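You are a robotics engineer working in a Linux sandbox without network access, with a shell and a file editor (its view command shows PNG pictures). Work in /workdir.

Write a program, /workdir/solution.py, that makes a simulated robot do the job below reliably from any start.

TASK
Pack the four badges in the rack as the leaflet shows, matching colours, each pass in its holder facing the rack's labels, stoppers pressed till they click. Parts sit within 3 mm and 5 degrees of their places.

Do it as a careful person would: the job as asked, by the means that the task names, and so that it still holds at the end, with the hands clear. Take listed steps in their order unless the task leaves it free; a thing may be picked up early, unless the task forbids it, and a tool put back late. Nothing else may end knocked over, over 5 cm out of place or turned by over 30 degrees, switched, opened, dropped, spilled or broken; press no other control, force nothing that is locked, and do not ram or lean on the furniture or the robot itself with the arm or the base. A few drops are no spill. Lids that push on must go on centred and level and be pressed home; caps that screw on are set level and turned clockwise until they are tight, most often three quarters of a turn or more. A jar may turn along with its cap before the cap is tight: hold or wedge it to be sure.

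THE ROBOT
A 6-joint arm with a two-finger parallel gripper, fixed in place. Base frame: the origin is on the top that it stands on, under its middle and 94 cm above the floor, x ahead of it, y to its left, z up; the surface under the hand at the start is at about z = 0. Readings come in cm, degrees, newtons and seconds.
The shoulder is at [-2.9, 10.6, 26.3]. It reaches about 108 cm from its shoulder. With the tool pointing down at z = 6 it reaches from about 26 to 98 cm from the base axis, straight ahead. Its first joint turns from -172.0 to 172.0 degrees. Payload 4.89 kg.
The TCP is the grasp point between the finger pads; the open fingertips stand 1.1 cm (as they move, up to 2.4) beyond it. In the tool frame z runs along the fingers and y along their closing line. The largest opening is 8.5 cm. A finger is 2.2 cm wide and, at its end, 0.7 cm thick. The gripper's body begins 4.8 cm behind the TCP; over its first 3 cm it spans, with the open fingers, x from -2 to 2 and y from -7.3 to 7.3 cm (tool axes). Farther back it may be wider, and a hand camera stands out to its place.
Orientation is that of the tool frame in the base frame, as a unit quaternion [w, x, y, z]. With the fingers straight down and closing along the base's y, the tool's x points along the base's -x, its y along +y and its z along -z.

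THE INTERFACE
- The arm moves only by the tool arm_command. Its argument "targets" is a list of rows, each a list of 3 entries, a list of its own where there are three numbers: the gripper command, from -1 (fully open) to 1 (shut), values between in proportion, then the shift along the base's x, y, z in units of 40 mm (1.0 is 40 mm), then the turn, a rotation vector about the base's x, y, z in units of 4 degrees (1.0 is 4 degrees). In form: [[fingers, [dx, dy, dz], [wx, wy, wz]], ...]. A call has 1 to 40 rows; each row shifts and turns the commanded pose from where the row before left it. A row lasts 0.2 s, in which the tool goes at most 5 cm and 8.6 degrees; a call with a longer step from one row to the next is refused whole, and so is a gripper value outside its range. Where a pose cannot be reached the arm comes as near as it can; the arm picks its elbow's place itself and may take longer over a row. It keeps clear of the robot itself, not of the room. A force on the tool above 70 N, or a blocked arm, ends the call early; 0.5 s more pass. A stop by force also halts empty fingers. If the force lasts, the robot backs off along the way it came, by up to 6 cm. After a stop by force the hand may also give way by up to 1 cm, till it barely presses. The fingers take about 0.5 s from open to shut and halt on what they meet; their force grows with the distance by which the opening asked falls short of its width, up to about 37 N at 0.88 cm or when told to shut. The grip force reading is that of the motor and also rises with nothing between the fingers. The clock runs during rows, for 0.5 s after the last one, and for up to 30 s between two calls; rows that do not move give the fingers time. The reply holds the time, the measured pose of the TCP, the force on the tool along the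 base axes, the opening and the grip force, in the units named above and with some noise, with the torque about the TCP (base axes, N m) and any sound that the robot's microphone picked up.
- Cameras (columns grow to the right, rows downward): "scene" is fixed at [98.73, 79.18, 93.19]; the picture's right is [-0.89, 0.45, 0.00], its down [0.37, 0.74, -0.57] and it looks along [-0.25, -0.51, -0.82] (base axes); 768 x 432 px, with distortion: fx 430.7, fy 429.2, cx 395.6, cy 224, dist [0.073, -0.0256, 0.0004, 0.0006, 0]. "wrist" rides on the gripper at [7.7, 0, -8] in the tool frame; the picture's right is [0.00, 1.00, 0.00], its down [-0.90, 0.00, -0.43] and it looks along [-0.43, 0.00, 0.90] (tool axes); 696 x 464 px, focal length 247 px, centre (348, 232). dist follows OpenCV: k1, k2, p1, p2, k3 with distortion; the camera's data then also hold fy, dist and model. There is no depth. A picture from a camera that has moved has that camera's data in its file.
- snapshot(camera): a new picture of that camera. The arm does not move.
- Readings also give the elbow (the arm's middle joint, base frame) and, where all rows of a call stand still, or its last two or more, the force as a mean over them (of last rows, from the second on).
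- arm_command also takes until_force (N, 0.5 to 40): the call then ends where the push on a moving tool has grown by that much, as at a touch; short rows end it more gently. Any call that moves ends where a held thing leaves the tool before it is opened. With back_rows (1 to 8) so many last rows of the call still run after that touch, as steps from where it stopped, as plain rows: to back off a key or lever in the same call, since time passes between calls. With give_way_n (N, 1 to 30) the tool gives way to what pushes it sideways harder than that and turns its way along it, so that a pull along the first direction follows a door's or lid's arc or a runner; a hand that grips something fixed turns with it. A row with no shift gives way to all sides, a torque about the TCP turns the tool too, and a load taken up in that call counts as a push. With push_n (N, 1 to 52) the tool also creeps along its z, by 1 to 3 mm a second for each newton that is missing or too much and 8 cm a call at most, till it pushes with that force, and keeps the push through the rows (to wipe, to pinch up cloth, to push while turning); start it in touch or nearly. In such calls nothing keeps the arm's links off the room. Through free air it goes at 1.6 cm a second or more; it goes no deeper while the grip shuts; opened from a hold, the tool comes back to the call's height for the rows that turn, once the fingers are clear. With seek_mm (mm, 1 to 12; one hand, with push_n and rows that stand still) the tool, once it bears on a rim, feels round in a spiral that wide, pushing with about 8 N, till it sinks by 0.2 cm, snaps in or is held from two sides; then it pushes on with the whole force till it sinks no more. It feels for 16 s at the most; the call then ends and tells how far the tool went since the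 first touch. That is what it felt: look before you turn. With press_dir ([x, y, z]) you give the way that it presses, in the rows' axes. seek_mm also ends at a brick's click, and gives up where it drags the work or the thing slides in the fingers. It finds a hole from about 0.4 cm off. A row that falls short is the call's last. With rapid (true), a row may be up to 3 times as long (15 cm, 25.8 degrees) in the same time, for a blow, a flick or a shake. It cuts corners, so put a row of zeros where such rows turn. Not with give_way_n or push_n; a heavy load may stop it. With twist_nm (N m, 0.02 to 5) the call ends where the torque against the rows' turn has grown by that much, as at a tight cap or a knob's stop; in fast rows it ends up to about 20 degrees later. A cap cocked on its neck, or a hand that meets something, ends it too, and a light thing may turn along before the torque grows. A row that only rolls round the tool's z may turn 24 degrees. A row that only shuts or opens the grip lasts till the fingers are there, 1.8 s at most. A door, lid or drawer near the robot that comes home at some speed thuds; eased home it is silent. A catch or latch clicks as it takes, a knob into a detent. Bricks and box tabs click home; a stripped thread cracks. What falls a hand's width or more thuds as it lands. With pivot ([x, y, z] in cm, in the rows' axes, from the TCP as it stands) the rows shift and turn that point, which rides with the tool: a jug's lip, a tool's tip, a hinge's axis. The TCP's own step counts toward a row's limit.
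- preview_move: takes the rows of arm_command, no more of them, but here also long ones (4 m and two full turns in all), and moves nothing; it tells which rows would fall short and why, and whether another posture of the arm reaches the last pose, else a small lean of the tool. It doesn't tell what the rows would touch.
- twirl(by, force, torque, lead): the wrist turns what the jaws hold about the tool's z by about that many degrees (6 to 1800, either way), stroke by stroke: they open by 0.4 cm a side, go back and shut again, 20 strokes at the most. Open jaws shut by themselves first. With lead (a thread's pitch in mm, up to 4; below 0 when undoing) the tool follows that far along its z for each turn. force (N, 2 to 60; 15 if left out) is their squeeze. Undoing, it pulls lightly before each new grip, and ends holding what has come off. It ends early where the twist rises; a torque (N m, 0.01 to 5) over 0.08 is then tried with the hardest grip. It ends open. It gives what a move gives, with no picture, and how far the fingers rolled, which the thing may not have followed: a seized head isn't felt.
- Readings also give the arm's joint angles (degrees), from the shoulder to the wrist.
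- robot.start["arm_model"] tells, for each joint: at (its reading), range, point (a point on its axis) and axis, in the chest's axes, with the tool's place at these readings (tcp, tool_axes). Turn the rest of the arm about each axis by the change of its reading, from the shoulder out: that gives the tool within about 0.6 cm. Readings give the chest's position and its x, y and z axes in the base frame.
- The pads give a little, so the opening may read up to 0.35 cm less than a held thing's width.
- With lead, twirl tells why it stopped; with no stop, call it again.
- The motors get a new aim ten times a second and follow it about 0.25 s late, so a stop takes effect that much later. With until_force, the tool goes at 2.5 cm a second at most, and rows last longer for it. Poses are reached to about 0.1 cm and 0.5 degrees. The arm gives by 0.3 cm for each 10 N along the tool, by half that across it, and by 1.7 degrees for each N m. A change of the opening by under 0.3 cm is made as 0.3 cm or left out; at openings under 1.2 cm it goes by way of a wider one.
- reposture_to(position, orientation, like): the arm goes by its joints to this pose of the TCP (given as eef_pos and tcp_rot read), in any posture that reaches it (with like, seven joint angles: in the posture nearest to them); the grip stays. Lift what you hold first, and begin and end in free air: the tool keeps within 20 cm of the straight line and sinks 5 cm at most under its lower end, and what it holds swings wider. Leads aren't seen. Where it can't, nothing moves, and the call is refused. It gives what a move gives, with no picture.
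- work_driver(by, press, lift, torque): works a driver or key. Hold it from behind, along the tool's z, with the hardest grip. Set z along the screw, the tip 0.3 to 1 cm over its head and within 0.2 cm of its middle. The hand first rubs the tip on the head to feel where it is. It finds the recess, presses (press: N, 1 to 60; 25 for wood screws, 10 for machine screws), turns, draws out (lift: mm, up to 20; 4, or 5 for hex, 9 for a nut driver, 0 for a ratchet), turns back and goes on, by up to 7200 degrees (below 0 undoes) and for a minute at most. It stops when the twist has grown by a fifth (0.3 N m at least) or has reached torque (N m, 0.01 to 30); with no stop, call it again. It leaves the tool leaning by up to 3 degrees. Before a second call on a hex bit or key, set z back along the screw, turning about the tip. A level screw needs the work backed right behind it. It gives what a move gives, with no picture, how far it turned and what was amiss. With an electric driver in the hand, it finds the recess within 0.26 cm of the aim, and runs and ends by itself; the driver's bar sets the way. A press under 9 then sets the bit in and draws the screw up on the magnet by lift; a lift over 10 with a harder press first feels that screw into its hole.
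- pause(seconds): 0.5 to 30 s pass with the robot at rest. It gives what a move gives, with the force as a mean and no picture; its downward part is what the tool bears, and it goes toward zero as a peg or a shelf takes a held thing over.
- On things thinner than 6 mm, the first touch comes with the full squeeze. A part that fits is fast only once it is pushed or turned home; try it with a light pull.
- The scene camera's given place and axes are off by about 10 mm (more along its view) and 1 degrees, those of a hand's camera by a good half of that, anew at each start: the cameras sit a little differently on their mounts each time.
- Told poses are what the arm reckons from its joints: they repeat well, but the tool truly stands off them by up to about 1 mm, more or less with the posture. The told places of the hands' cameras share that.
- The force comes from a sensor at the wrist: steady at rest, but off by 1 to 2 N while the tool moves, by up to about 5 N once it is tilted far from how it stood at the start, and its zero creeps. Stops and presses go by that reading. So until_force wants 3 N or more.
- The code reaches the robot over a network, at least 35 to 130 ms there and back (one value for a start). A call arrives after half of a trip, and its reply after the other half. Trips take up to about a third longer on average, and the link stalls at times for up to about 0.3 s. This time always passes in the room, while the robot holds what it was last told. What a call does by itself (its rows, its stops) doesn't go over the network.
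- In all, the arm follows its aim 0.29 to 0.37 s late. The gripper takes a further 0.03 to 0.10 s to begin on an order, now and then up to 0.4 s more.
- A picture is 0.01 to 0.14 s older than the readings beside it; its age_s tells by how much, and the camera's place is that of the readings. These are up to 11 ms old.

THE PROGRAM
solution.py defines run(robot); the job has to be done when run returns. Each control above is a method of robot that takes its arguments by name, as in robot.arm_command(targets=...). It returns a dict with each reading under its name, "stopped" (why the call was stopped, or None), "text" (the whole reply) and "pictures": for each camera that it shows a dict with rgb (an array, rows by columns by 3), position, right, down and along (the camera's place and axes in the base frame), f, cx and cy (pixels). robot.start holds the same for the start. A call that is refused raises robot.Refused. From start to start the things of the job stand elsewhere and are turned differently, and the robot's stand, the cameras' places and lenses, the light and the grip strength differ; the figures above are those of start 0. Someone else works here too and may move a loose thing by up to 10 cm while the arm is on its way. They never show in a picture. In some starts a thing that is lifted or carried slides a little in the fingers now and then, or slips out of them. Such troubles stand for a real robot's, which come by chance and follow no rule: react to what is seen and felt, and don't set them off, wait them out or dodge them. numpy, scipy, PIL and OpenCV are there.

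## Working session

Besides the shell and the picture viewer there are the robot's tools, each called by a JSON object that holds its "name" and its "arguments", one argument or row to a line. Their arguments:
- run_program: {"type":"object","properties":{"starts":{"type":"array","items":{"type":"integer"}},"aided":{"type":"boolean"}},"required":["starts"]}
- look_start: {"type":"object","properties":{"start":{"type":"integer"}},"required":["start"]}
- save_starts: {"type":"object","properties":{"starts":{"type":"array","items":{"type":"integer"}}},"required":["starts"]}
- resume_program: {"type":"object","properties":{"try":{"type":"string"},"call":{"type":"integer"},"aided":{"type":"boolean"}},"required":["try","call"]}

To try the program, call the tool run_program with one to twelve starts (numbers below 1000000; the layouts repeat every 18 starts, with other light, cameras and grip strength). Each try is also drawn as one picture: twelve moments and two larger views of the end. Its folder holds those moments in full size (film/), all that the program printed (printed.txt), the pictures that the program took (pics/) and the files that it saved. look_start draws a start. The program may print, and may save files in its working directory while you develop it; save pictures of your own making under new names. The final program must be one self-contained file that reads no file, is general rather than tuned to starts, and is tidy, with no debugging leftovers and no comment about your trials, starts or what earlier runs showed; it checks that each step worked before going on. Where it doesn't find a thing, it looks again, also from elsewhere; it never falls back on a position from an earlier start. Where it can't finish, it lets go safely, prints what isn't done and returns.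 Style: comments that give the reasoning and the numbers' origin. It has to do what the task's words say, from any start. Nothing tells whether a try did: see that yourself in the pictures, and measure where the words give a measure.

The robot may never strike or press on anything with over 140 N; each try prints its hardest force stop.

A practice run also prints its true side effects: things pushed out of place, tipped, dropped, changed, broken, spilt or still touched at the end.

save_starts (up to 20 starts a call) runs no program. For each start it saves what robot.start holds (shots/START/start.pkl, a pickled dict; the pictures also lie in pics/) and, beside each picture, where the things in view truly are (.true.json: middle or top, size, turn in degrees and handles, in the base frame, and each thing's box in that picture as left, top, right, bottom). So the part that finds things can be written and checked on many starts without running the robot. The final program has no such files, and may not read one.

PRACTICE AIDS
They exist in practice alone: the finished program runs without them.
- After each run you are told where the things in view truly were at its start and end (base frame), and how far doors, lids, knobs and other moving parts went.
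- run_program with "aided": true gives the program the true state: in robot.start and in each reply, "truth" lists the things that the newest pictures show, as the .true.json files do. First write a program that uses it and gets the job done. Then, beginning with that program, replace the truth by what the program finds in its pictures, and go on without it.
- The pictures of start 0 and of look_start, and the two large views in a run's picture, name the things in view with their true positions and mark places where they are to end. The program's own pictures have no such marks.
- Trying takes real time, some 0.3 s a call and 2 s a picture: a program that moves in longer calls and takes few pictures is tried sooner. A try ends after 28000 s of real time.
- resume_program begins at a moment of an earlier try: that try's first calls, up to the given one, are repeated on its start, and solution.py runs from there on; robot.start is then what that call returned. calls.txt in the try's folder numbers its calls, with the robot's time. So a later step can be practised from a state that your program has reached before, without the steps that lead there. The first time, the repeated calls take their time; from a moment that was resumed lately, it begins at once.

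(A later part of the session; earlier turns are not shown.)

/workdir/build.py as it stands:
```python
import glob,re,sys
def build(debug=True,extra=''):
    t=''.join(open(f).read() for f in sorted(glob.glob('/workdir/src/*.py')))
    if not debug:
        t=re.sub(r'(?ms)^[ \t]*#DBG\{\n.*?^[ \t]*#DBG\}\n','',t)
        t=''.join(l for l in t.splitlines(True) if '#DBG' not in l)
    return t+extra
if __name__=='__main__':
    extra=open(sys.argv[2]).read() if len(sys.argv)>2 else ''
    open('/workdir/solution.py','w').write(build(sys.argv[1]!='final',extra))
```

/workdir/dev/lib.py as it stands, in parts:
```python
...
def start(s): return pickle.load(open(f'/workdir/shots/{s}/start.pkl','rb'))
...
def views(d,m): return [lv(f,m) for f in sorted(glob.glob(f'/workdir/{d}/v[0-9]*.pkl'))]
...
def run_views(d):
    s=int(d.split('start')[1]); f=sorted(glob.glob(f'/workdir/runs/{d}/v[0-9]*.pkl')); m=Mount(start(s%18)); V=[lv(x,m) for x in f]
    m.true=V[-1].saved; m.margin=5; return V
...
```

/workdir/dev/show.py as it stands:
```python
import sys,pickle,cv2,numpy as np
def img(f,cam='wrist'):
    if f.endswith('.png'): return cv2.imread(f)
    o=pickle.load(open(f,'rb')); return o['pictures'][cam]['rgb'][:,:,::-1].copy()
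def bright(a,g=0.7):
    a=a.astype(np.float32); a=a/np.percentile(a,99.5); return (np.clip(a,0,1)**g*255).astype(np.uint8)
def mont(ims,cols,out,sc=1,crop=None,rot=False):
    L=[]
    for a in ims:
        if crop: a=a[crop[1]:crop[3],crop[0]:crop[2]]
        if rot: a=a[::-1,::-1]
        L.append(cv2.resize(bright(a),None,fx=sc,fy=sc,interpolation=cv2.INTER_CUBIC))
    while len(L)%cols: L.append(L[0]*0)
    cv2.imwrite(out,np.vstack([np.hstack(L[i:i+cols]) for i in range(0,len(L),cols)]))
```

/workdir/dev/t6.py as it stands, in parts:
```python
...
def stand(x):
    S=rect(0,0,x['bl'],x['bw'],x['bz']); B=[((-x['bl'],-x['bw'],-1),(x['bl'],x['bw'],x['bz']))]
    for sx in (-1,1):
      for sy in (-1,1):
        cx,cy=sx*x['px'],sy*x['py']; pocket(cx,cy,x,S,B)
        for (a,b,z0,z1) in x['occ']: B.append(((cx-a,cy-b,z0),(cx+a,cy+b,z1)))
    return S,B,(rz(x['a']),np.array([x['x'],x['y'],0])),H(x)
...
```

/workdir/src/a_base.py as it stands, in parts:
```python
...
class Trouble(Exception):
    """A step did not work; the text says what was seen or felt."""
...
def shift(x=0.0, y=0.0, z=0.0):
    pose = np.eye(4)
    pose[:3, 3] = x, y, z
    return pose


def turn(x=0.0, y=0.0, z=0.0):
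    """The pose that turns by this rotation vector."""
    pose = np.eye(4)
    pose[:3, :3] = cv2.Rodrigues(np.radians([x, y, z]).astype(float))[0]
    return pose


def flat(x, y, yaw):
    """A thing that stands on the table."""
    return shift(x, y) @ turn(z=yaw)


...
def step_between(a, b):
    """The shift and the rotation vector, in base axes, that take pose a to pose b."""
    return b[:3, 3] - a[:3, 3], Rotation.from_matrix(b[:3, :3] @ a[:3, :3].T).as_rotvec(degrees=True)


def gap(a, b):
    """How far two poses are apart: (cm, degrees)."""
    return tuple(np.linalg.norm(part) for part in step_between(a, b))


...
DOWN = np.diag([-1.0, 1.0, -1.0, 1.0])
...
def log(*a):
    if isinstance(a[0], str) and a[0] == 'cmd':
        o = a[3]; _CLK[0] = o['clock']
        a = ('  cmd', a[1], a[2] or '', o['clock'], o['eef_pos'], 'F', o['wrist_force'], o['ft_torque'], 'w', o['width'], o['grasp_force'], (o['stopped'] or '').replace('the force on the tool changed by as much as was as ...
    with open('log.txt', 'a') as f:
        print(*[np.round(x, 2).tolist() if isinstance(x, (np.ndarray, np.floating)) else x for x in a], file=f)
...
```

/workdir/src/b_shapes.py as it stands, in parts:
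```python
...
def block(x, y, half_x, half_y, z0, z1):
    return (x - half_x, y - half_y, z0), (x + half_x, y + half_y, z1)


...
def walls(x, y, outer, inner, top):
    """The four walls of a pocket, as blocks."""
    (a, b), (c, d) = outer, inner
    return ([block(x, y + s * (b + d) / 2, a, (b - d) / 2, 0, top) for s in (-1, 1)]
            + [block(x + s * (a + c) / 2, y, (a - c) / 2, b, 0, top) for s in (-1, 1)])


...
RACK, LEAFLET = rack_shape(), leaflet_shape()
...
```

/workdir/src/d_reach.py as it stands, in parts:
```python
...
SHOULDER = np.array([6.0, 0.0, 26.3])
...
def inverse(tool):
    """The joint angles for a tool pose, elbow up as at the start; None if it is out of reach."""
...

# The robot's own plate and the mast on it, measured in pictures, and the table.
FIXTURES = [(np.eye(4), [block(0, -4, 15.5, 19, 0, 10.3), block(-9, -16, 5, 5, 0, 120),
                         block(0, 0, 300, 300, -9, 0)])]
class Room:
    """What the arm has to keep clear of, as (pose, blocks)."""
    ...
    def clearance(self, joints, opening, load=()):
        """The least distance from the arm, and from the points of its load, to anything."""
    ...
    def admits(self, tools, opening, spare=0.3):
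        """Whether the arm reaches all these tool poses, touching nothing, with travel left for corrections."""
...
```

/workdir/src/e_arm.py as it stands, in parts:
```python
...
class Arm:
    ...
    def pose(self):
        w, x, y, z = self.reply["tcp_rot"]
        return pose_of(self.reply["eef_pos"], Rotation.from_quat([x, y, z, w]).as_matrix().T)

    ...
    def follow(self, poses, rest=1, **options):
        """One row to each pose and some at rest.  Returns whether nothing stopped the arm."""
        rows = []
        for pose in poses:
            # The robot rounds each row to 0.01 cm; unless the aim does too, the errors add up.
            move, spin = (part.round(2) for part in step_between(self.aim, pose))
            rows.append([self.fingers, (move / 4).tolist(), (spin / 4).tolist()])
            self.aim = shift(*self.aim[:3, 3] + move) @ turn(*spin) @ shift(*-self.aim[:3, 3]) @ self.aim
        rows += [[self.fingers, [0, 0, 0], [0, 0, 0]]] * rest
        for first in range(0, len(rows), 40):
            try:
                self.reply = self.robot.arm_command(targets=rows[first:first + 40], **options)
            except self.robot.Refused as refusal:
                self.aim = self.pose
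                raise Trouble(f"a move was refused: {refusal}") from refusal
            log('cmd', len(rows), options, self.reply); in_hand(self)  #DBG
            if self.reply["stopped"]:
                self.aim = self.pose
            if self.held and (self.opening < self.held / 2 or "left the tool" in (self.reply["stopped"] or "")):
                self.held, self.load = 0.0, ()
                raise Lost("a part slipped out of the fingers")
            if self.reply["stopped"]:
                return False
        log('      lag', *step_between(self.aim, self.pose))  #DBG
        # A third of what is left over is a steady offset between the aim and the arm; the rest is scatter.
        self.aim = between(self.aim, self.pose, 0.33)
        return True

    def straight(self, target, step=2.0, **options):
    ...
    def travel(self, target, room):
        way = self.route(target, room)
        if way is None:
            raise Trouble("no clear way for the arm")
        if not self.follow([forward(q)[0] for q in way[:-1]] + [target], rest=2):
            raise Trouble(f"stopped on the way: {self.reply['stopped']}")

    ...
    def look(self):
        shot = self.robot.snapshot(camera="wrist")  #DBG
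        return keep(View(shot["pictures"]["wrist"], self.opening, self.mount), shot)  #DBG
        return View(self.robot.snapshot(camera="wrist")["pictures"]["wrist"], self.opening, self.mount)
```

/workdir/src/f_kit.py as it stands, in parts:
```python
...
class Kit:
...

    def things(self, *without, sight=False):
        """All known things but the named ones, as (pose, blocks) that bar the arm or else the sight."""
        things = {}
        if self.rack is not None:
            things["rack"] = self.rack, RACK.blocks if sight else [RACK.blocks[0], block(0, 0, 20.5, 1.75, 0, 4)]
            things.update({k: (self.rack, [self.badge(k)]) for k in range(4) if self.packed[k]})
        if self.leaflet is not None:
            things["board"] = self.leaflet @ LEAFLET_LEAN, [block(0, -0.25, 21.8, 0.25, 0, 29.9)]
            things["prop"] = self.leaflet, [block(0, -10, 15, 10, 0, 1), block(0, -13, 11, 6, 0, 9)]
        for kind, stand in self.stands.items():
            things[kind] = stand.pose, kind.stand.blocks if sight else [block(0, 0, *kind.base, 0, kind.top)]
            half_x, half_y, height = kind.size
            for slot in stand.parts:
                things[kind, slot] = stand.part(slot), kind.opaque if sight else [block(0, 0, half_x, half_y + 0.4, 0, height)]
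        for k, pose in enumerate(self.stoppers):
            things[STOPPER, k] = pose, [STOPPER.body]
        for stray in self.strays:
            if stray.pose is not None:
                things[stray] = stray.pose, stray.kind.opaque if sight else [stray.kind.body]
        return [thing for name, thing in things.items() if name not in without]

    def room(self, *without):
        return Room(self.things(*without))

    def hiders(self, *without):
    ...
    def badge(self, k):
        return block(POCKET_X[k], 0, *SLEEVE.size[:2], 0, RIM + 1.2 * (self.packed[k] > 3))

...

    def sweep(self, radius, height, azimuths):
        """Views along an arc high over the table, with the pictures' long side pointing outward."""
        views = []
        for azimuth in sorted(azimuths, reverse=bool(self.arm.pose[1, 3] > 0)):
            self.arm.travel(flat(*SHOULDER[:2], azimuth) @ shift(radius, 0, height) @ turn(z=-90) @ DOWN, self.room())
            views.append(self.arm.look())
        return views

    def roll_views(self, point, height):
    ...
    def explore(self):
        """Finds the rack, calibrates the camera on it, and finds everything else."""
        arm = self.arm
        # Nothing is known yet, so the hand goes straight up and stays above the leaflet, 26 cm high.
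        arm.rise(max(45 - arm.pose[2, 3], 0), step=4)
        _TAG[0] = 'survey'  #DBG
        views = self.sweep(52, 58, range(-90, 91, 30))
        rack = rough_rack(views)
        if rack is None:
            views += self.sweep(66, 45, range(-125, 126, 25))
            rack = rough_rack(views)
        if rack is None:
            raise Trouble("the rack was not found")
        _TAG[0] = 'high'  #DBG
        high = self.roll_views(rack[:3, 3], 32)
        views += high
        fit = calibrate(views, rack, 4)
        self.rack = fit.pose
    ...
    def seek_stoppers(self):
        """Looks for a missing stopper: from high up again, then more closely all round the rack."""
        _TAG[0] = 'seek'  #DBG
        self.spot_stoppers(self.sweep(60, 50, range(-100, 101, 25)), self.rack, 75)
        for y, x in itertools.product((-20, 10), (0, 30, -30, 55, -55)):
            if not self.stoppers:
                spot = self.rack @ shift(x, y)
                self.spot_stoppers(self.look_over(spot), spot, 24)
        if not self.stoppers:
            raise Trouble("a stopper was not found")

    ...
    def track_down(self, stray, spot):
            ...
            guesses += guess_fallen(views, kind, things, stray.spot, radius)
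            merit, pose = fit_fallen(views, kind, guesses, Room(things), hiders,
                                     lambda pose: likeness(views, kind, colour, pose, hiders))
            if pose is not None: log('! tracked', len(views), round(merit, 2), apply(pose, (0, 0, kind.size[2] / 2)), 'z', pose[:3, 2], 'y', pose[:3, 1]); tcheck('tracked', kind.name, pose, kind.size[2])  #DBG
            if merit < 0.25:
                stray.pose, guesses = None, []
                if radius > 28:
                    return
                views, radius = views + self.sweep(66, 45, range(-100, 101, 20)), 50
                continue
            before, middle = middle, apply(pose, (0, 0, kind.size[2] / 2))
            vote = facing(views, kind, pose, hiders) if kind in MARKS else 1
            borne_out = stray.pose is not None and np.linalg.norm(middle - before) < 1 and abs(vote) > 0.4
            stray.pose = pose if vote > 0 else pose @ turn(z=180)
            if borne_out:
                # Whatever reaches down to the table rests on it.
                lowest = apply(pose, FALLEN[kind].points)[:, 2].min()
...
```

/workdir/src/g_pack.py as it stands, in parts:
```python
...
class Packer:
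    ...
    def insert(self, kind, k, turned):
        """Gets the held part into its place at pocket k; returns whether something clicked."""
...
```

```bash
cd /workdir/dev; cat lib.py; cat x5.py; cat mk.py; cat lr.py; cat sim.py | head -80
```

```text
import sys,pickle,json,glob,time
sys.path.insert(0,'/workdir'); sys.path.insert(0,'/workdir/dev')
import build
exec(compile(build.build(),'sol','exec'))
from show import bright,mont,img
np.set_printoptions(precision=2,suppress=True,linewidth=200)
def start(s): return pickle.load(open(f'/workdir/shots/{s}/start.pkl','rb'))
def truth(s): return json.load(open(f'/workdir/shots/{s}/pics/000_scene.true.json'))['things']
def ldv(f,m,w=None):
    o=pickle.load(open(f,'rb')); return View(o['pictures']['wrist'],o.get('width',8.5) if w is None else w,m)
def draw(v,items,sc=2,crop=None,hiders=(),mask=False):
    im=cv2.resize(bright(v.rgb[:,:,::-1]),None,fx=sc,fy=sc,interpolation=cv2.INTER_CUBIC)
    for shape,pose in items:
        P=apply(pose,shape.points); P=P[v.shows(P,[(pose,shape.blocks),*hiders])]
        for q in (v.project(P)+0.5)*sc-0.5: cv2.circle(im,(int(round(q[0]*16)),int(round(q[1]*16))),14,(255,0,255),-1,cv2.LINE_AA,4)
    if mask:
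        c,_=cv2.findContours(cv2.resize(v.free,None,fx=sc,fy=sc,interpolation=0),cv2.RETR_LIST,cv2.CHAIN_APPROX_SIMPLE); cv2.drawContours(im,c,-1,(0,255,0),1)
    if crop: im=im[int(crop[1]*sc):int(crop[3]*sc),int(crop[0]*sc):int(crop[2]*sc)]
    return im
def sheet(ims,cols,out='/workdir/v/a.png'):
    ims=list(ims)
    while len(ims)%cols: ims.append(ims[0]*0)
    cv2.imwrite(out,np.vstack([np.hstack(ims[i:i+cols]) for i in range(0,len(ims),cols)]))
def xyy(T): return np.array([T[0,3],T[1,3],yaw_of(T)])
def mount4():
    m=Mount(start(4)); _a=np.radians(25.45)
    m.true=m.told@turn(-0.259,0.655,0.139); m.true[:3,3]+=[-0.517,-0.179,-0.78]; m.margin=4; return m
def lv(f,m):
    o=pickle.load(open(f,'rb')); p=dict(o['picture']); p['rgb']=cv2.imdecode(p['rgb'],1)
    v=View(p,o['width'],m); v.truth=o['truth']; v.tag=o['tag']; v.saved=o['mount']; v.state=o.get('state'); return v
def views(d,m): return [lv(f,m) for f in sorted(glob.glob(f'/workdir/{d}/v[0-9]*.pkl'))]
def dm(m): 
    e=inv(m.told)@m.true; return np.r_[e[:3,3],Rotation.from_matrix(e[:3,:3]).as_rotvec(degrees=True)]
def tparts(T,kind):
    out=[]
    for t in T:
        k=[k for k in ('stopper','sleeve','bundle','pass') if k in t['name']][0]
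        if k==kind: out.append(shift(t['centre'][0],t['centre'][1],t['foot_top_z'][0])@turn(z=t['yaw']+180))
    return out
def tstand(s,kind):
    T=tparts(truth(s),kind); c=T[0].copy(); c[:3,3]=np.mean([t[:3,3] for t in T],0); c[2,3]=0; return c
def err(a,b):
    e=xyy(inv(b)@a); e[2]=(e[2]+90)%180-90; return e

class NoArm: pass
def kit_of(v):
    s=v.state; k=Kit(NoArm()); k.arm.mount=v.mount; k.rack,k.leaflet,k.stoppers,k.packed,k.labels=s['rack'],s['leaflet'],s['stoppers'],s['packed'],s['labels']
    for K in STEPS[:3]:
        if K.name in s['stands']: k.stands[K]=Stand(K,s['stands'][K.name][0]); k.stands[K].parts=s['stands'][K.name][1]
    return k
def run_views(d):
    s=int(d.split('start')[1]); f=sorted(glob.glob(f'/workdir/runs/{d}/v[0-9]*.pkl')); m=Mount(start(s%18)); V=[lv(x,m) for x in f]
    m.true=V[-1].saved; m.margin=5; return V
_kit_of=kit_of
def kit_of(v,strays=False):
    k=_kit_of(v)
    if strays:
        for n,c,p in v.state.get('strays',[]): s=Stray({K.name:K for K in STEPS}[n],c); s.pose=p; k.strays.append(s)
    return k
_rng=np.random.default_rng(int(time.time()))
def let_fall(arm,poses,j):
    """test only: opens the fingers part way along these poses"""
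    rows=[]; arm.fingers=0.2
    for i,pose in enumerate(poses[:j]):
        move,spin=(p.round(2) for p in step_between(arm.aim,pose)); arm.aim=shift(*arm.aim[:3,3]+move)@turn(*spin)@shift(*-arm.aim[:3,3])@arm.aim
        rows.append([1.0 if i<j-2 else 0.2,(move/4).tolist(),(spin/4).tolist()])
    arm.reply=arm.robot.arm_command(targets=rows+[[0.2,[0,0,0],[0,0,0]]]*3); arm.held,arm.load=0.0,(); _HELD[:]=[]
    log('! let fall at',j,len(poses),arm.pose[:3,3]); raise Lost('a part slipped out of the fingers')
def arm_drop(P,where):
    def travel(target,room):
        if not P.arm.held: return Arm.travel(P.arm,target,room)
        del P.arm.travel; W=[forward(q)[0] for q in P.arm.route(target,room)]; let_fall(P.arm,W,int(_rng.integers(2,max(3,len(W)-1))))
    def lift(kind):
        del P.lift; a=P.arm.aim; off=np.r_[_rng.normal(0,0.25,2),0]; let_fall(P.arm,[shift(*off*k/4)@raised(a,1.3*k) for k in range(1,5)],4)
    if where=='carry': P.arm.travel=travel
    else: P.lift=lift
def run(robot):
    P=Packer(robot); _P[0]=P; kit=P.kit; adv=P.advance
    plan={int(_rng.integers(0,4))+4*n:str(_rng.choice(WHERE)) for n in STAGES}; log('! plan',plan)
    def advance():
        n=sum(kit.packed)
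        if n>=4*max(STAGES) and not plan and not kit.strays and n>P.last: raise Stuck('test over')
        if n in plan: arm_drop(P,plan.pop(n)); P.last=n
        adv()
    P.advance=advance
    try: P.pack()
    except (Trouble,Stuck) as e: log('TROUBLE',e); print(e)
    P.report()
# python dev/mk.py RUN_DIR VIEW [body.py]: builds solution.py so that it resumes at that view; prints the call
import sys; sys.path.insert(0,'/workdir'); import build
d,i=sys.argv[1],int(sys.argv[2]); s=int(d.split('start')[1])%18
body=open(sys.argv[3]).read() if len(sys.argv)>3 else 'def body(P): P.kit.explore=lambda:None; P.pack()\n'
extra=f'''
{body}
def run(robot):
    o=pickle.load(open('/workdir/runs/{d}/v{i:03d}.pkl','rb')); st=o['state']
    m=Mount(pickle.load(open('/workdir/shots/{s}/start.pkl','rb'))); m.true=o['mount']; m.margin=5
    globals()['Mount']=lambda _:m
    if 'tcp_rot' not in robot.start: robot.start.update(robot.pause(seconds=0.5))
    P=Packer(robot); _P[0]=P; k=P.kit; _TRUTH[0]=o['truth']
    P.arm.fingers=1.0 if o['tag'].startswith(('gripped','over pocket')) else float(np.clip(1-o['width']/4.25,-1,1))
    k.rack,k.leaflet,k.stoppers,k.packed,k.labels,P.grasp=st['rack'],st['leaflet'],st['stoppers'],st['packed'],st['labels'],st['grasp']
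    for K in STEPS[:3]:
        k.stands[K]=Stand(K,st['stands'][K.name][0]); k.stands[K].parts=st['stands'][K.name][1]
    try: body(P)
    except (Trouble,Stuck) as t: log('TROUBLE',t); print(t)
    _TAG[0]='end'; P.arm.look()
'''
open('/workdir/solution.py','w').write(build.build(True,extra))
print([l.split()[0] for l in open(f'/workdir/runs/{d}/calls.txt') if 'snapshot' in l][i])
import sys,re,glob
for dd in sorted(glob.glob(f'/workdir/runs/{sys.argv[1]}*')):
  print('#',dd.split('/')[-1]); tr=''
  for l in open(dd+'/log.txt'):
    l=l.strip().replace(', ',','); l=re.sub(r'(?<![0-9])0\.','.',l); l=re.sub(r'(\.\d\d)\d+',r'\1',l)
    if l.startswith('! tracked'): tr=l[10:].split(' z ')[0]
    elif l.startswith('TRUE tracked'): print('  trk',tr,re.search(r'off .*',l)[0]); tr=''
    elif l.startswith(('! let fall','! picks','== stand up','== take stray','! landed','! set down','TRUE set','TROUBLE','! setback','! gauge','! insert')): print(' ',l[:130])
    elif l.startswith('in slot') and float(l.split()[3])>0.3: print(' ',l)
# dry run of the planning alone, with a kinematic mock robot and the true layout
from lib import *
import faulthandler; faulthandler.dump_traceback_later(25,exit=True)
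import os; os.makedirs('/tmp/dry',exist_ok=True); C=pickle.load(open('/workdir/dev/cal2.pkl','rb')); os.chdir('/tmp/dry')
G=globals(); LINES=[]
def log(*a):
    if isinstance(a[0],str) and a[0].startswith(('==','TROUBLE','! setback','! studied')): LINES.append(' '.join(str(np.round(x,0).tolist() if isinstance(x,(np.ndarray,np.floating)) else x) for x in a))
class Mock:
    def __init__(s,n):
        s.start=start(n); s.r=dict(s.start); s.T=shift(*s.r['eef_pos'])@DOWN; s.rows=0; s.width=None
    def arm_command(s,targets,**kw):
        if kw.get('until_force')==12 and len(targets)>8 and targets[0][1][2]<-0.03 and s.width: targets=targets[:-5]
        for g,d,w in targets:
            assert np.linalg.norm(d)*4<5 and np.linalg.norm(w)*4<8.6,(d,w)
            p=s.T[:3,3]+np.array(d)*4; s.T=turn(*np.array(w)*4)@s.T; s.T[:3,3]=p; s.rows+=1
            q=inverse(s.T); assert q is not None,s.T
        x,y,z,w=Rotation.from_matrix(s.T[:3,:3]).as_quat()
        s.r=dict(s.r,eef_pos=s.T[:3,3].tolist(),tcp_rot=[w,x,y,z],width=max((1-g)*4.25,s.width or 0),stopped=None,heard='snap'); s.r['joint angles']=np.insert(q,2,0)
        return s.r
class FakeFit:
    def __init__(s,v,shape,pose,*a,**k): s.pose=pose; s.support=1
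Fit=FakeFit; search=lambda v,sh,c,r,yaws,*a,**k:[(1,flat(c[0],c[1],np.mean(yaws)))]
import lib; tparts=lib.tparts; lib.confirm=lambda v,sh,pose,*a,**k:(None if sh is RACK and len(LINES)<3 else pose); lib.locate=lambda v,sh,pose,*a,**k:FakeFit(v,sh,pose); lib.in_hand=lambda a:None; lib.Fit=Fit; lib.search=search; lib.log=log; lib.tcheck=lambda *a:None
Arm.look=lambda s:None; Mock.Refused=KeyError
_take=Packer.take
def take(s,pose,grasp,hold,*a,**k): s.arm.robot.width=hold.width; _take(s,pose,grasp,hold,*a,**k)
Packer.take=take
_lg=Packer.let_go
def let_go(s,h): s.arm.robot.width=0; _lg(s,h)
Packer.let_go=let_go
Kit.spot_stoppers=lambda s,v,near,r:s.stoppers.append(near)
for n in map(int,sys.argv[1:]) if sys.argv[1:] else range(18):
    def explore(k):
        k.arm.straight(raised(k.arm.pose,45-k.arm.pose[2,3]),step=4); k.sweep(52,58,range(-90,91,30)); a=k.roll_views(C[n][1][:3,3],32); h=k.arm.pose[2,3]
        _,k.rack,k.leaflet=C[n]; k.labels=list(COLOURS); k.stoppers=[flat(*xyy(p)) for p in tparts(truth(n),'stopper')]
        for K in STEPS[:3]: k.stands[K]=Stand(K,tstand(n,K.name))
        for K,cs in ((PASS,'black orange green blue'),(BUNDLE,'blue green orange black')): k.stands[K].parts={sl:(c,0) for sl,c in zip(K.slots,cs.split())}
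        ends=sorted((apply(k.rack,(x,0,0)) for x in (-7,7)),key=np.linalg.norm); b=k.roll_views(ends[0],17)
        if len(a)+len(b)<8 or h>32.5 or k.arm.pose[2,3]>17.5: LINES.append(f'== rolls {len(a)} {h:.0f} {len(b)} {k.arm.pose[2,3]:.0f}')
    def study(k,K):
        st=k.stands[K]; v=sum((k.look_at(apply(st.pose,(0,0,5)),yaw_of(st.pose)+y,30,28,9*st.pose[:3,0]) for y in (-90,90)),[])
        st.studied=True
        if len(v)<2: LINES.append(f'== study {K.name} {len(v)}')
    Kit.explore=explore; lib.tparts=lambda *a:(tparts(*a) if len(a)>1 else [(dict(centre=(0,0,0)),np.eye(4))]); Kit.study=study; LINES.clear(); r=Mock(n); t0=time.time(); run(r)
    print(n,r.rows,f'{time.time()-t0:.0f}s',*[l[3:].replace('take ','').replace('pocket ','p').replace('.0','').replace(', ',',').replace('lean ','L').replace('bundle','B').replace('sleeve','S') for l in LINES if not (l.endswith('lean 0.0') and 'take' in l)],sep='|',flush=True)
```

```bash
cd /workdir; grep -n "47[0-9]\.[0-9]" runs/034_start0/calls.txt | cut -c1-400 | head; sed -n 330,346p runs/034_start0/log.txt | cut -c1-250; python - <<'E'
import sys; sys.path.insert(0,'dev')
from lib import *
for az in (-125,-110,-100,-90,-80,100,125):
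    T=flat(*SHOULDER[:2], az) @ shift(66, 0, 45) @ turn(z=-90) @ DOWN
    print(az, inverse(T))
V=run_views('034_start0'); print(inverse(V[56].tool), inverse(V[57].tool))
print(start(0)['arm_model'])
E
```

```text
162:162 476.5 s arm_command
163:163 476.5 s snapshot
164:164 476.7 s snapshot
  cmd 40  431.3 [62.37, -2.69, 18.15] F [0.4, 0.9, 0.5] [-0.11, 0.05, 0.0] w 8.51 0.1  
      lag [-0.01, -0.03, 0.01] [0.0, -0.0, 0.09]
look 54 track sleeve [62.4, -2.69, 18.2]
  cmd 16  435.4 [69.15, -21.49, 18.15] F [-0.2, 0.8, 0.4] [-0.12, -0.01, 0.0] w 8.51 0.0  
      lag [0.05, -0.03, 0.0] [-0.1, 0.05, 0.13]
look 55 track sleeve [69.15, -21.47, 18.19]
  cmd 13  438.9 [87.72, -16.54, 18.14] F [-0.3, 0.6, 0.4] [-0.08, -0.06, 0.0] w 8.51 0.2  
      lag [-0.02, 0.04, -0.01] [0.05, 0.25, -0.13]
look 56 track sleeve [87.7, -16.53, 18.18]
! tracked 10 0.24 [75.06, -9.68, 3.34] z [-0.99, 0.05, 0.09] y [0.09, 0.06, 0.99]
TRUE tracked clear badge sleeve off [-34.22, 6.29, -3.13] yaw 2.3 tilt 0 [1.2, 12.8]
  cmd 36  476.5 [-2.68, -66.07, 44.39] F [0.4, 0.6, 0.0] [-0.06, 0.06, -0.01] w 8.51 0.0  
      lag [2.78, -1.07, -0.61] [0.24, 0.09, 6.45]
look 57 track sleeve [-2.71, -66.07, 44.43]
! setback a move was refused: row 1 steps farther than a row can; nothing moved
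look 58 setback [-2.69, -66.07, 44.42]
! truth [('clear badge ', [53.6, -39.6, -92.9], 90)]
-125 [-136.71   21.49   63.6    85.09   90.     78.29]
-110 [-121.71   21.49   63.6    85.09   90.     78.29]
-100 [-111.71   21.49   63.6    85.09   90.     78.29]
-90 [-101.71   21.49   63.6    85.09   90.     78.29]
-80 [-91.71  21.49  63.6   85.09  90.    78.29]
100 [88.29 21.49 63.6  85.09 90.   78.29]
125 [113.29  21.49  63.6   85.09  90.    78.29]
[-20.68  53.66  49.7  103.12  90.02 -52.52] [-109.01   22.52   62.96   85.37   90.28   74.65]
{'at': [40.02, 1.7, 0.0, 115.6, 117.34, 90.0, 39.99], 'range': [[-170.0, 170.0], [-95.0, 112.0], [0.0, 0.0], [2.0, 164.0], [-66.0, 273.0], [-170.0, 170.0], [-175.0, 175.0]], 'point': [[6.0, 0.0, 0.0], [-2.87, 10.57, 0.0], [-2.87, 10.57, 0.0], [6.51, 1.34, 42.48], [33.19, 23.75, 24.51], [25.02, 33.47, 24.51], [32.69, 39.91, 14.52]], 'axis': [[0.0, 0.0, 1.0], [-0.6431, 0.7658, 0.0], [0.0, 0.0, 0.0], [-0.6431, 0.7658, 0.0], [0.6431, -0.7658, 0.0], [-0.7658, -0.6431, -0.0009], [0.0007, 0.0005, -1.0]], 'slides': [False, False, False, False, False, False, False], 'tcp': [32.7, 39.92, 0.32], 'tool_axes': [[-1.0, -0.0005, -0.0007], [-0.0005, 1.0, 0.0005], [0.0007, 0.0005, -1.0]]}
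```

View /workdir/start0/pics/000_scene.png

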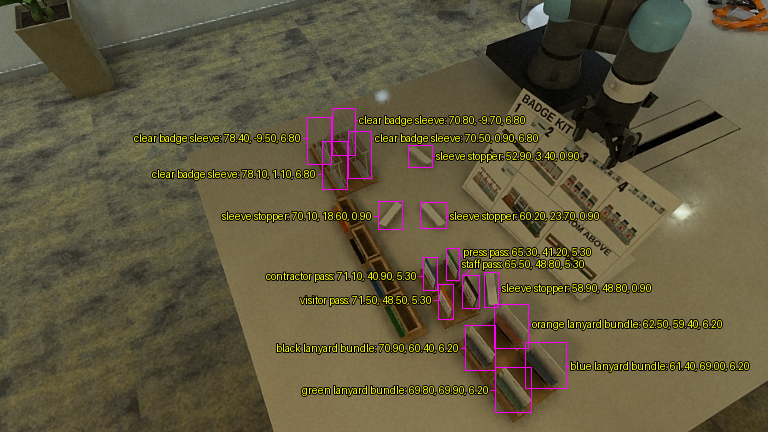

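```bash
cd /workdir/dev; cat fl.py; cat e1.py | head -50; cd ..; grep -h "^! truth\|^! lost" runs/0[23]*/log.txt | cut -c1-200 | sort | uniq | wc -l
```

```text
from lib import *
import re,ast
def cases():
    out=[]
    for d in sorted(glob.glob('/workdir/runs/033*')):
        d=d.split('/')[-1]; V=run_views(d)
        for l in open(f'/workdir/runs/{d}/log.txt'):
            m=re.match(r'! fell (.*?) (\[.*?\]) (\S+) (\S+) (\[.*?\]) from (\[.*?\])',l)
            if m:
                name=m[1]; kind=[k for k in ('stopper','sleeve','bundle','pass') if k in name][0]
                out.append(dict(d=d,name=name,kind=kind,c=np.array(ast.literal_eval(m[2])),yaw=float(m[3]),tilt=float(m[4]),z=ast.literal_eval(m[5]),frm=np.array(ast.literal_eval(m[6])),
                    far=[v for v in V if v.tag=='far '+kind],near=[v for v in V if v.tag=='near '+kind]))
    return out
def crop(v,c,r=9,px=260,items=()):
    uv=v.project(np.array([c],float))[0]; R=r*v.f/apply(inv(v.camera),c)[2]; s=px/(2*R)
    M=np.array([[s,0,px/2-uv[0]*s],[0,s,px/2-uv[1]*s]]); im=cv2.warpAffine(np.ascontiguousarray(bright(v.rgb[:,:,::-1])),M,(px,px),flags=cv2.INTER_CUBIC)
    for k,(shape,pose) in enumerate(items):
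        P=apply(pose,shape.points); P=P[v.shows(P,[(pose,shape.blocks)])]
        for q in v.project(P)@M[:,:2].T+M[:,2]: cv2.circle(im,(int(round(q[0]*16)),int(round(q[1]*16))),14,[(255,0,255),(0,255,0),(255,0,0)][k%3],-1,cv2.LINE_AA,4)
    return im
from lib import *
import glob
def edge_grasps(kind,width,z,low):
    for lean in range(40,91,10):
        for face in (1,-1):
            for flip in (90,-90):
                corner=1.1*np.cos(np.radians(lean))
                yield lean,shift(0,face*(corner-low),z)@turn(x=-face*lean)@turn(z=flip)@DOWN@shift(z=-finger_tip(width))
rng=np.random.default_rng(0)
runs=[d.split('/')[-1] for d in sorted(glob.glob('/workdir/runs/03[12]*'))]
for kind,width,z,low in ((SLEEVE,8.4,9.0,0.7),(BUNDLE,7.0,7.5,0.5)):
    tot=collections.Counter()
    for d in runs:
        f=sorted(glob.glob(f'/workdir/runs/{d}/v[0-9]*.pkl')); s=int(d.split('start')[1]); m=Mount(start(s%18))
        v=next(v for v in (lv(x,m) for x in f[17:]) if v.tag=='placed '+kind.name); kit=kit_of(v)
        for n in range(12):
            k=int(rng.integers(4)); kit.packed=[STEPS.index(kind)+int(rng.integers(2)) for _ in range(4)]; kit.packed[k]=STEPS.index(kind)
            room=kit.room()
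            for _ in range(200):
                a=rng.random()**2; c=(1-a)*kit.stands[kind].pose[:3,3]+a*apply(kit.rack,(POCKET_X[k],0,0))+np.r_[rng.normal(0,9,2),0]
                pose=flat(c[0],c[1],rng.uniform(0,360))@shift(z=kind.size[1])@turn(x=rng.choice([-90,90]))@shift(z=-kind.size[2]/2)
                if room.distance(apply(pose,filled([kind.body],1.5))*(1,1,0)+UP).min()>0.2: break
            pick=[(l,g) for l,g in edge_grasps(kind,width,z,low) if room.admits([pose@g,raised(pose@g,3),raised(pose@g,8)],8.5 if kind is SLEEVE else 8.0,0.05)]
            hs=(1.2,5,CARRY-kind.size[2]) if kind is SLEEVE else (RIM+1.5-z,CARRY-kind.size[2])
            place=lambda g:any(kit.room(k).admits([kit.rack@shift(POCKET_X[k],0,h)@turn(z=t)@g for h in hs],8.5 if kind is SLEEVE else 8,0.1) for t in ((0,180) if kind is SLEEVE else (0,)))
            both=[l for l,g in pick if place(g)]
            face=np.sign(pose[2,1])
            anyplace=any(place(g) for l,g in edge_grasps(kind,width,z,low) if g[1,2]*face<0)
            anypick=pick or any(room.admits([pose@g,raised(pose@g,3),raised(pose@g,8)],8.5 if kind is SLEEVE else 8.0,0.05) for zz in (2,4,6,8,10) for l,g0 in edge_grasps(kind,width,zz,low) for g in (g0,shift(z=zz)@turn(y=180)@shift(z=-zz)@g0))
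            tot['n']+=1; tot['pick']+=bool(pick); tot['both']+=bool(both); tot['anyplace']+=anyplace; tot['anypick']+=bool(anypick); tot['relay']+=bool(anypick) and anyplace
    print(kind.name,dict(tot))
28
```

```bash
cd /workdir; grep -h "^! fell" runs/033*/log.txt | cut -c8-110 | sort; echo; for f in runs/0{1,2,3}*/log.txt; do case $f in *033*|*034*) continue;; esac; grep -h "^! truth" $f | grep -v "\[\]" | tail -1 | sed "s|^|$(echo $f | cut -d/ -f2) |" | cut -c1-170; done
```

```text
clear badge sleeve [59.6, -10.7, 1.1] -88.0 90 [0.0, 2.1] from [65.2, -18.92, 2.0]
clear badge sleeve [62.2, -36.4, 2.3] -93.0 90 [0.0, 4.6] from [71.09, -47.16, 2.0]
clear badge sleeve [81.5, -4.4, 2.2] 61.0 90 [0.0, 4.4] from [80.44, 7.79, 2.0]
clear badge sleeve [91.4, -1.0, 1.1] 43.0 90 [0.0, 2.1] from [80.34, 10.95, 2.0]
orange lanyard bundle [41.0, 73.2, 7.0] 119.0 19 [0.9, 13.2] from [44.08, 66.54, 2.0]
orange lanyard bundle [52.1, 46.1, 2.3] 135.0 67 [-0.4, 4.9] from [56.68, 44.42, 2.0]
orange lanyard bundle [64.5, 45.9, 0.6] 55.0 90 [0.0, 1.3] from [73.91, 37.16, 2.0]
orange lanyard bundle [68.5, -3.9, 4.4] 87.0 35 [-0.2, 9.0] from [73.58, -10.08, 2.0]
orange lanyard bundle [70.3, -39.1, 3.7] 126.0 90 [0.0, 7.4] from [77.23, -39.95, 2.0]
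orange lanyard bundle [72.4, 49.6, 0.6] 30.0 90 [0.0, 1.3] from [83.6, 35.73, 2.0]
orange lanyard bundle [99.1, 25.0, 0.6] 113.0 90 [0.0, 1.3] from [80.11, 14.56, 2.0]
press pass [47.2, 41.7, 3.4] -128.0 102 [0.0, 6.8] from [54.52, 40.28, 2.0]
press pass [55.2, 35.0, 5.2] 46.0 14 [1.0, 9.4] from [59.07, 38.54, 2.0]
press pass [65.0, 42.4, 5.9] 85.0 27 [0.9, 11.0] from [71.72, 43.55, 2.0]
press pass [77.2, -30.9, 5.2] 52.0 12 [1.0, 9.4] from [80.4, -32.59, 2.0]
sleeve stopper [29.7, 35.9, 0.9] -20.0 180 [0.0, 1.7] from [29.02, 32.76, 2.0]
sleeve stopper [55.9, -27.9, 0.9] -5.0 0 [0.0, 1.7] from [60.64, -19.85, 2.0]
sleeve stopper [57.9, -36.8, 0.9] -31.0 0 [0.0, 1.7] from [57.44, -36.61, 2.0]
sleeve stopper [67.0, 26.4, 0.9] 130.0 0 [0.0, 1.7] from [72.21, 27.51, 2.0]
sleeve stopper [67.1, 27.7, 0.9] 111.0 0 [0.0, 1.7] from [70.8, 32.07, 2.0]
sleeve stopper [70.0, 30.3, 0.9] -149.0 0 [0.0, 1.7] from [78.86, 38.76, 2.0]
sleeve stopper [89.9, 27.5, 0.9] -84.0 0 [0.0, 1.7] from [85.03, 35.58, 2.0]
staff pass [63.9, -4.2, 5.1] 90.0 16 [1.0, 9.2] from [67.08, -10.2, 2.0]
unseen bundle
unseen pass
unseen pass
unseen pass
unseen sleeve
unseen sleeve
unseen sleeve
unseen sleeve

028_start14 ! truth [('clear badge ', [81.2, 15.0, 3.9], 90)]
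032_start28 ! truth [('visitor pass', [50.8, 31.8, 1.8], 114)]
032_start34 ! truth [('black lanyar', [92.5, 21.7, 1.0], 96)]
```

```bash
cd /workdir; cp -r src data/src_034; python - <<'E'
import re
def sub(f,a,b,n=1):
    t=open(f).read(); assert t.count(a)>=1,(f,a); open(f,'w').write(t.replace(a,b) if n==0 else t.replace(a,b,n))
# arm: a move that falls short
sub('src/e_arm.py','''        log('      lag', *step_between(self.aim, self.pose))  #DBG
''','''        log('      lag', *step_between(self.aim, self.pose))  #DBG
        if gap(self.aim, self.pose)[0] > 1.5:
            self.aim = self.pose
            raise Trouble("the arm fell short of its aim")
''')
sub('src/d_reach.py','''# The robot's own plate and the mast on it, measured in pictures, and the table.
FIXTURES = [(np.eye(4), [block(0, -4, 15.5, 19, 0, 10.3), block(-9, -16, 5, 5, 0, 120),''','''# The robot's own plate, the mast on it with the 3 cm that the robot keeps off it, and the table.
FIXTURES = [(np.eye(4), [block(0, -4, 15.5, 19, 0, 10.3), block(-9, -16, 8, 8, 0, 120),''')
sub('src/f_kit.py','''        views = []
        for azimuth in sorted(azimuths, reverse=bool(self.arm.pose[1, 3] > 0)):
            self.arm.travel(flat(*SHOULDER[:2], azimuth) @ shift(radius, 0, height) @ turn(z=-90) @ DOWN, self.room())
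            views.append(self.arm.look())
        return views
''','''        room, views = self.room(), []
        for azimuth in sorted(azimuths, reverse=bool(self.arm.pose[1, 3] > 0)):
            tool = flat(*SHOULDER[:2], azimuth) @ shift(radius, 0, height) @ turn(z=-90) @ DOWN
            if room.admits([tool], 8.5):
                self.arm.travel(tool, room)
                views.append(self.arm.look())
        return views
''')
E
cd dev; python - <<'E'
from lib import *
R=Room([])
for r,h in ((52,58),(66,45),(60,50)):
  print([(az,round(R.clearance(inverse(flat(*SHOULDER[:2], az) @ shift(r, 0, h) @ turn(z=-90) @ DOWN),8.5),1), R.admits([flat(*SHOULDER[:2], az) @ shift(r, 0, h) @ turn(z=-90) @ DOWN],8.5)) for az in (-125,-100,-97,-90,-75,0,90,125)])
for s in range(18):
    st=start(s); print(s,st['joint angles'],round(R.clearance(np.delete(st['joint angles'],2),8.5),1),st['chest position'],end=' | ')
E
```

```text
[(-125, np.float64(-10.0), False), (-100, np.float64(-6.1), False), (-97, np.float64(-5.5), False), (-90, np.float64(-3.1), False), (-75, np.float64(3.1), True), (0, np.float64(8.3), True), (90, np.float64(6.6), True), (125, np.float64(-1.7), False)]
[(-125, np.float64(-10.2), False), (-100, np.float64(-5.4), False), (-97, np.float64(-4.2), False), (-90, np.float64(-1.9), False), (-75, np.float64(4.0), True), (0, np.float64(11.0), True), (90, np.float64(5.8), True), (125, np.float64(-2.5), False)]
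[(-125, np.float64(-10.6), False), (-100, np.float64(-5.5), False), (-97, np.float64(-5.0), False), (-90, np.float64(-2.3), False), (-75, np.float64(3.5), True), (0, np.float64(11.0), True), (90, np.float64(6.1), True), (125, np.float64(-2.2), False)]
0 [40.0, 1.7, 0.0, 115.6, 117.3, 90.0, 40.0] 6.5 [-0.01, 0.01, 26.31] | 1 [-34.6, 9.2, 0.0, 96.6, 105.8, 90.0, -34.5] 9.1 [-0.02, 0.03, 26.29] | 2 [-37.4, -11.7, 0.0, 122.5, 110.8, 90.0, -37.4] 6.8 [0.0, -0.0, 26.29] | 3 [-47.2, 12.5, 0.0, 93.3, 105.7, 90.0, -47.3] 9.1 [-0.01, 0.02, 26.31] | 4 [-73.0, -6.0, 0.0, 114.1, 108.1, 90.0, -72.9] 5.2 [-0.02, -0.02, 26.31] | 5 [-6.6, -0.4, 0.0, 109.0, 108.6, 90.0, -6.6] 6.4 [-0.0, 0.01, 26.31] | 6 [-29.9, 12.9, 0.0, 105.3, 118.1, 90.0, -29.9] 11.0 [-0.0, 0.0, 26.31] | 7 [36.5, -1.8, 0.0, 109.3, 107.5, 90.0, 36.3] 4.2 [0.01, -0.01, 26.3] | 8 [1.9, -7.0, 0.0, 124.1, 117.1, 90.0, 1.9] 4.1 [-0.0, 0.0, 26.31] | 9 [-88.0, 0.2, 0.0, 116.8, 116.9, 90.0, -88.0] 3.4 [-0.01, -0.01, 26.31] | 10 [-65.8, 15.3, 0.0, 98.4, 113.7, 90.0, -65.8] 7.6 [-0.01, -0.01, 26.32] | 11 [-57.1, 13.2, 0.0, 94.8, 108.0, 90.0, -57.1] 8.2 [-0.0, -0.02, 26.29] | 12 [-4.5, 9.9, 0.0, 93.6, 103.5, 90.0, -4.5] 11.0 [0.0, 0.01, 26.31] | 13 [-13.6, 15.1, 0.0, 103.3, 118.4, 90.0, -13.6] 11.0 [-0.01, 0.0, 26.3] | 14 [6.4, -3.7, 0.0, 115.3, 111.6, 90.0, 6.4] 4.7 [-0.02, -0.0, 26.31] | 15 [-55.2, -8.1, 0.0, 112.3, 104.2, 90.0, -55.1] 6.5 [-0.0, -0.0, 26.3] | 16 [3.5, 5.5, 0.0, 107.1, 112.7, 90.0, 3.5] 9.2 [-0.01, 0.0, 26.28] | 17 [-53.0, -11.1, 0.0, 129.6, 118.5, 90.0, -53.0] 6.5 [-0.01, -0.01, 26.29] | 
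```

```bash
cd /workdir; cp data/src_034/d_reach.py src/d_reach.py; cd dev; python - <<'E'
from lib import *
R=Room([])
for r,h in ((52,58),(66,45),(60,50)):
  print([(az,round(float(R.clearance(inverse(flat(*SHOULDER[:2], az) @ shift(r, 0, h) @ turn(z=-90) @ DOWN),8.5)),1)) for az in (-125,-100,-97,-90,-75,0,90,100,125)])
E
```

```text
[(-125, -7.0), (-100, -3.1), (-97, -2.2), (-90, 0.5), (-75, 6.1), (0, 11.0), (90, 9.6), (100, 7.2), (125, 1.3)]
[(-125, -7.2), (-100, -2.3), (-97, -1.2), (-90, 1.6), (-75, 7.0), (0, 11.0), (90, 8.8), (100, 6.4), (125, 0.5)]
[(-125, -7.6), (-100, -2.4), (-97, -1.4), (-90, 1.2), (-75, 6.5), (0, 11.0), (90, 9.1), (100, 6.7), (125, 0.8)]
```

```bash
cd /workdir; cp data/src_034/f_kit.py src/f_kit.py; cat > dev/ed.py <<'E'
def sub(f,a,b,n=1):
    f='/workdir/src/'+f; t=open(f).read(); assert t.count(a)>=1,(f,a); assert n==0 or t.count(a)==1,('many',f,a); open(f,'w').write(t.replace(a,b))
def between(f,a,b,new):
    f='/workdir/src/'+f; t=open(f).read(); i=t.index(a); j=t.index(b,i); open(f,'w').write(t[:i]+new+t[j:])
E
cd dev; python - <<'E'
from ed import *
sub('f_kit.py','''    def sweep(self, radius, height, azimuths):
        """Views along an arc high over the table, with the pictures' long side pointing outward."""
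        views = []
        for azimuth in sorted(azimuths, reverse=bool(self.arm.pose[1, 3] > 0)):
''','''    def sweep(self, radius, height, step):
        """Views along an arc high over the table, with the pictures' long side pointing outward."""
        views, azimuths = [], range(-90, 111, step)     # farther round, the robot's mast is in the way
        for azimuth in sorted(azimuths, reverse=bool(self.arm.pose[1, 3] > 0)):
''')
sub('f_kit.py','self.sweep(52, 58, range(-90, 91, 30))','self.sweep(52, 58, 30)')
sub('f_kit.py','self.sweep(66, 45, range(-125, 126, 25))','self.sweep(66, 45, 25)',0)
sub('f_kit.py','self.sweep(60, 50, range(-100, 101, 25))','self.sweep(60, 50, 25)')
sub('f_kit.py','self.sweep(66, 45, range(-100, 101, 20))','self.sweep(66, 45, 20)')
sub('sim.py'.join(['../dev/','']),'k.sweep(52,58,range(-90,91,30))','k.sweep(52,58,30)')
# fine blocks
between('f_kit.py','    def things(self, *without, sight=False):','        if self.leaflet is not None:','''    def things(self, *without, sight=False, fine=False):
        """All known things but the named ones, as (pose, blocks) that bar the arm or else the sight.

        The arm keeps off the rack and the stands as wholes; fine lets it in between their walls.
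        """
        things, fine = {}, fine or sight
        if self.rack is not None:
            things["rack"] = self.rack, RACK.blocks if fine else [RACK.blocks[0], block(0, 0, 20.5, 1.75, 0, 4)]
            things.update({k: (self.rack, [self.badge(k)]) for k in range(4) if self.packed[k]})
''')
sub('f_kit.py','kind.stand.blocks if sight else','kind.stand.blocks if fine else')
sub('f_kit.py','''    def room(self, *without):
        return Room(self.things(*without))
''','''    def room(self, *without):
        return Room(self.things(*without, fine=bool(self.strays)))
''')
E
grep -n "things(" ../src/*.py
```

```text
../src/f_kit.py:85:    def things(self, *without, sight=False, fine=False):
../src/f_kit.py:110:        return Room(self.things(*without, fine=bool(self.strays)))
../src/f_kit.py:113:        return self.things(*without, sight=True)
../src/f_kit.py:130:        corners = [apply(pose, corners_of(*b)) for pose, blocks in self.things("board") for b in blocks]
../src/f_kit.py:389:        things, hiders = self.things(stray), self.hiders(stray)
```

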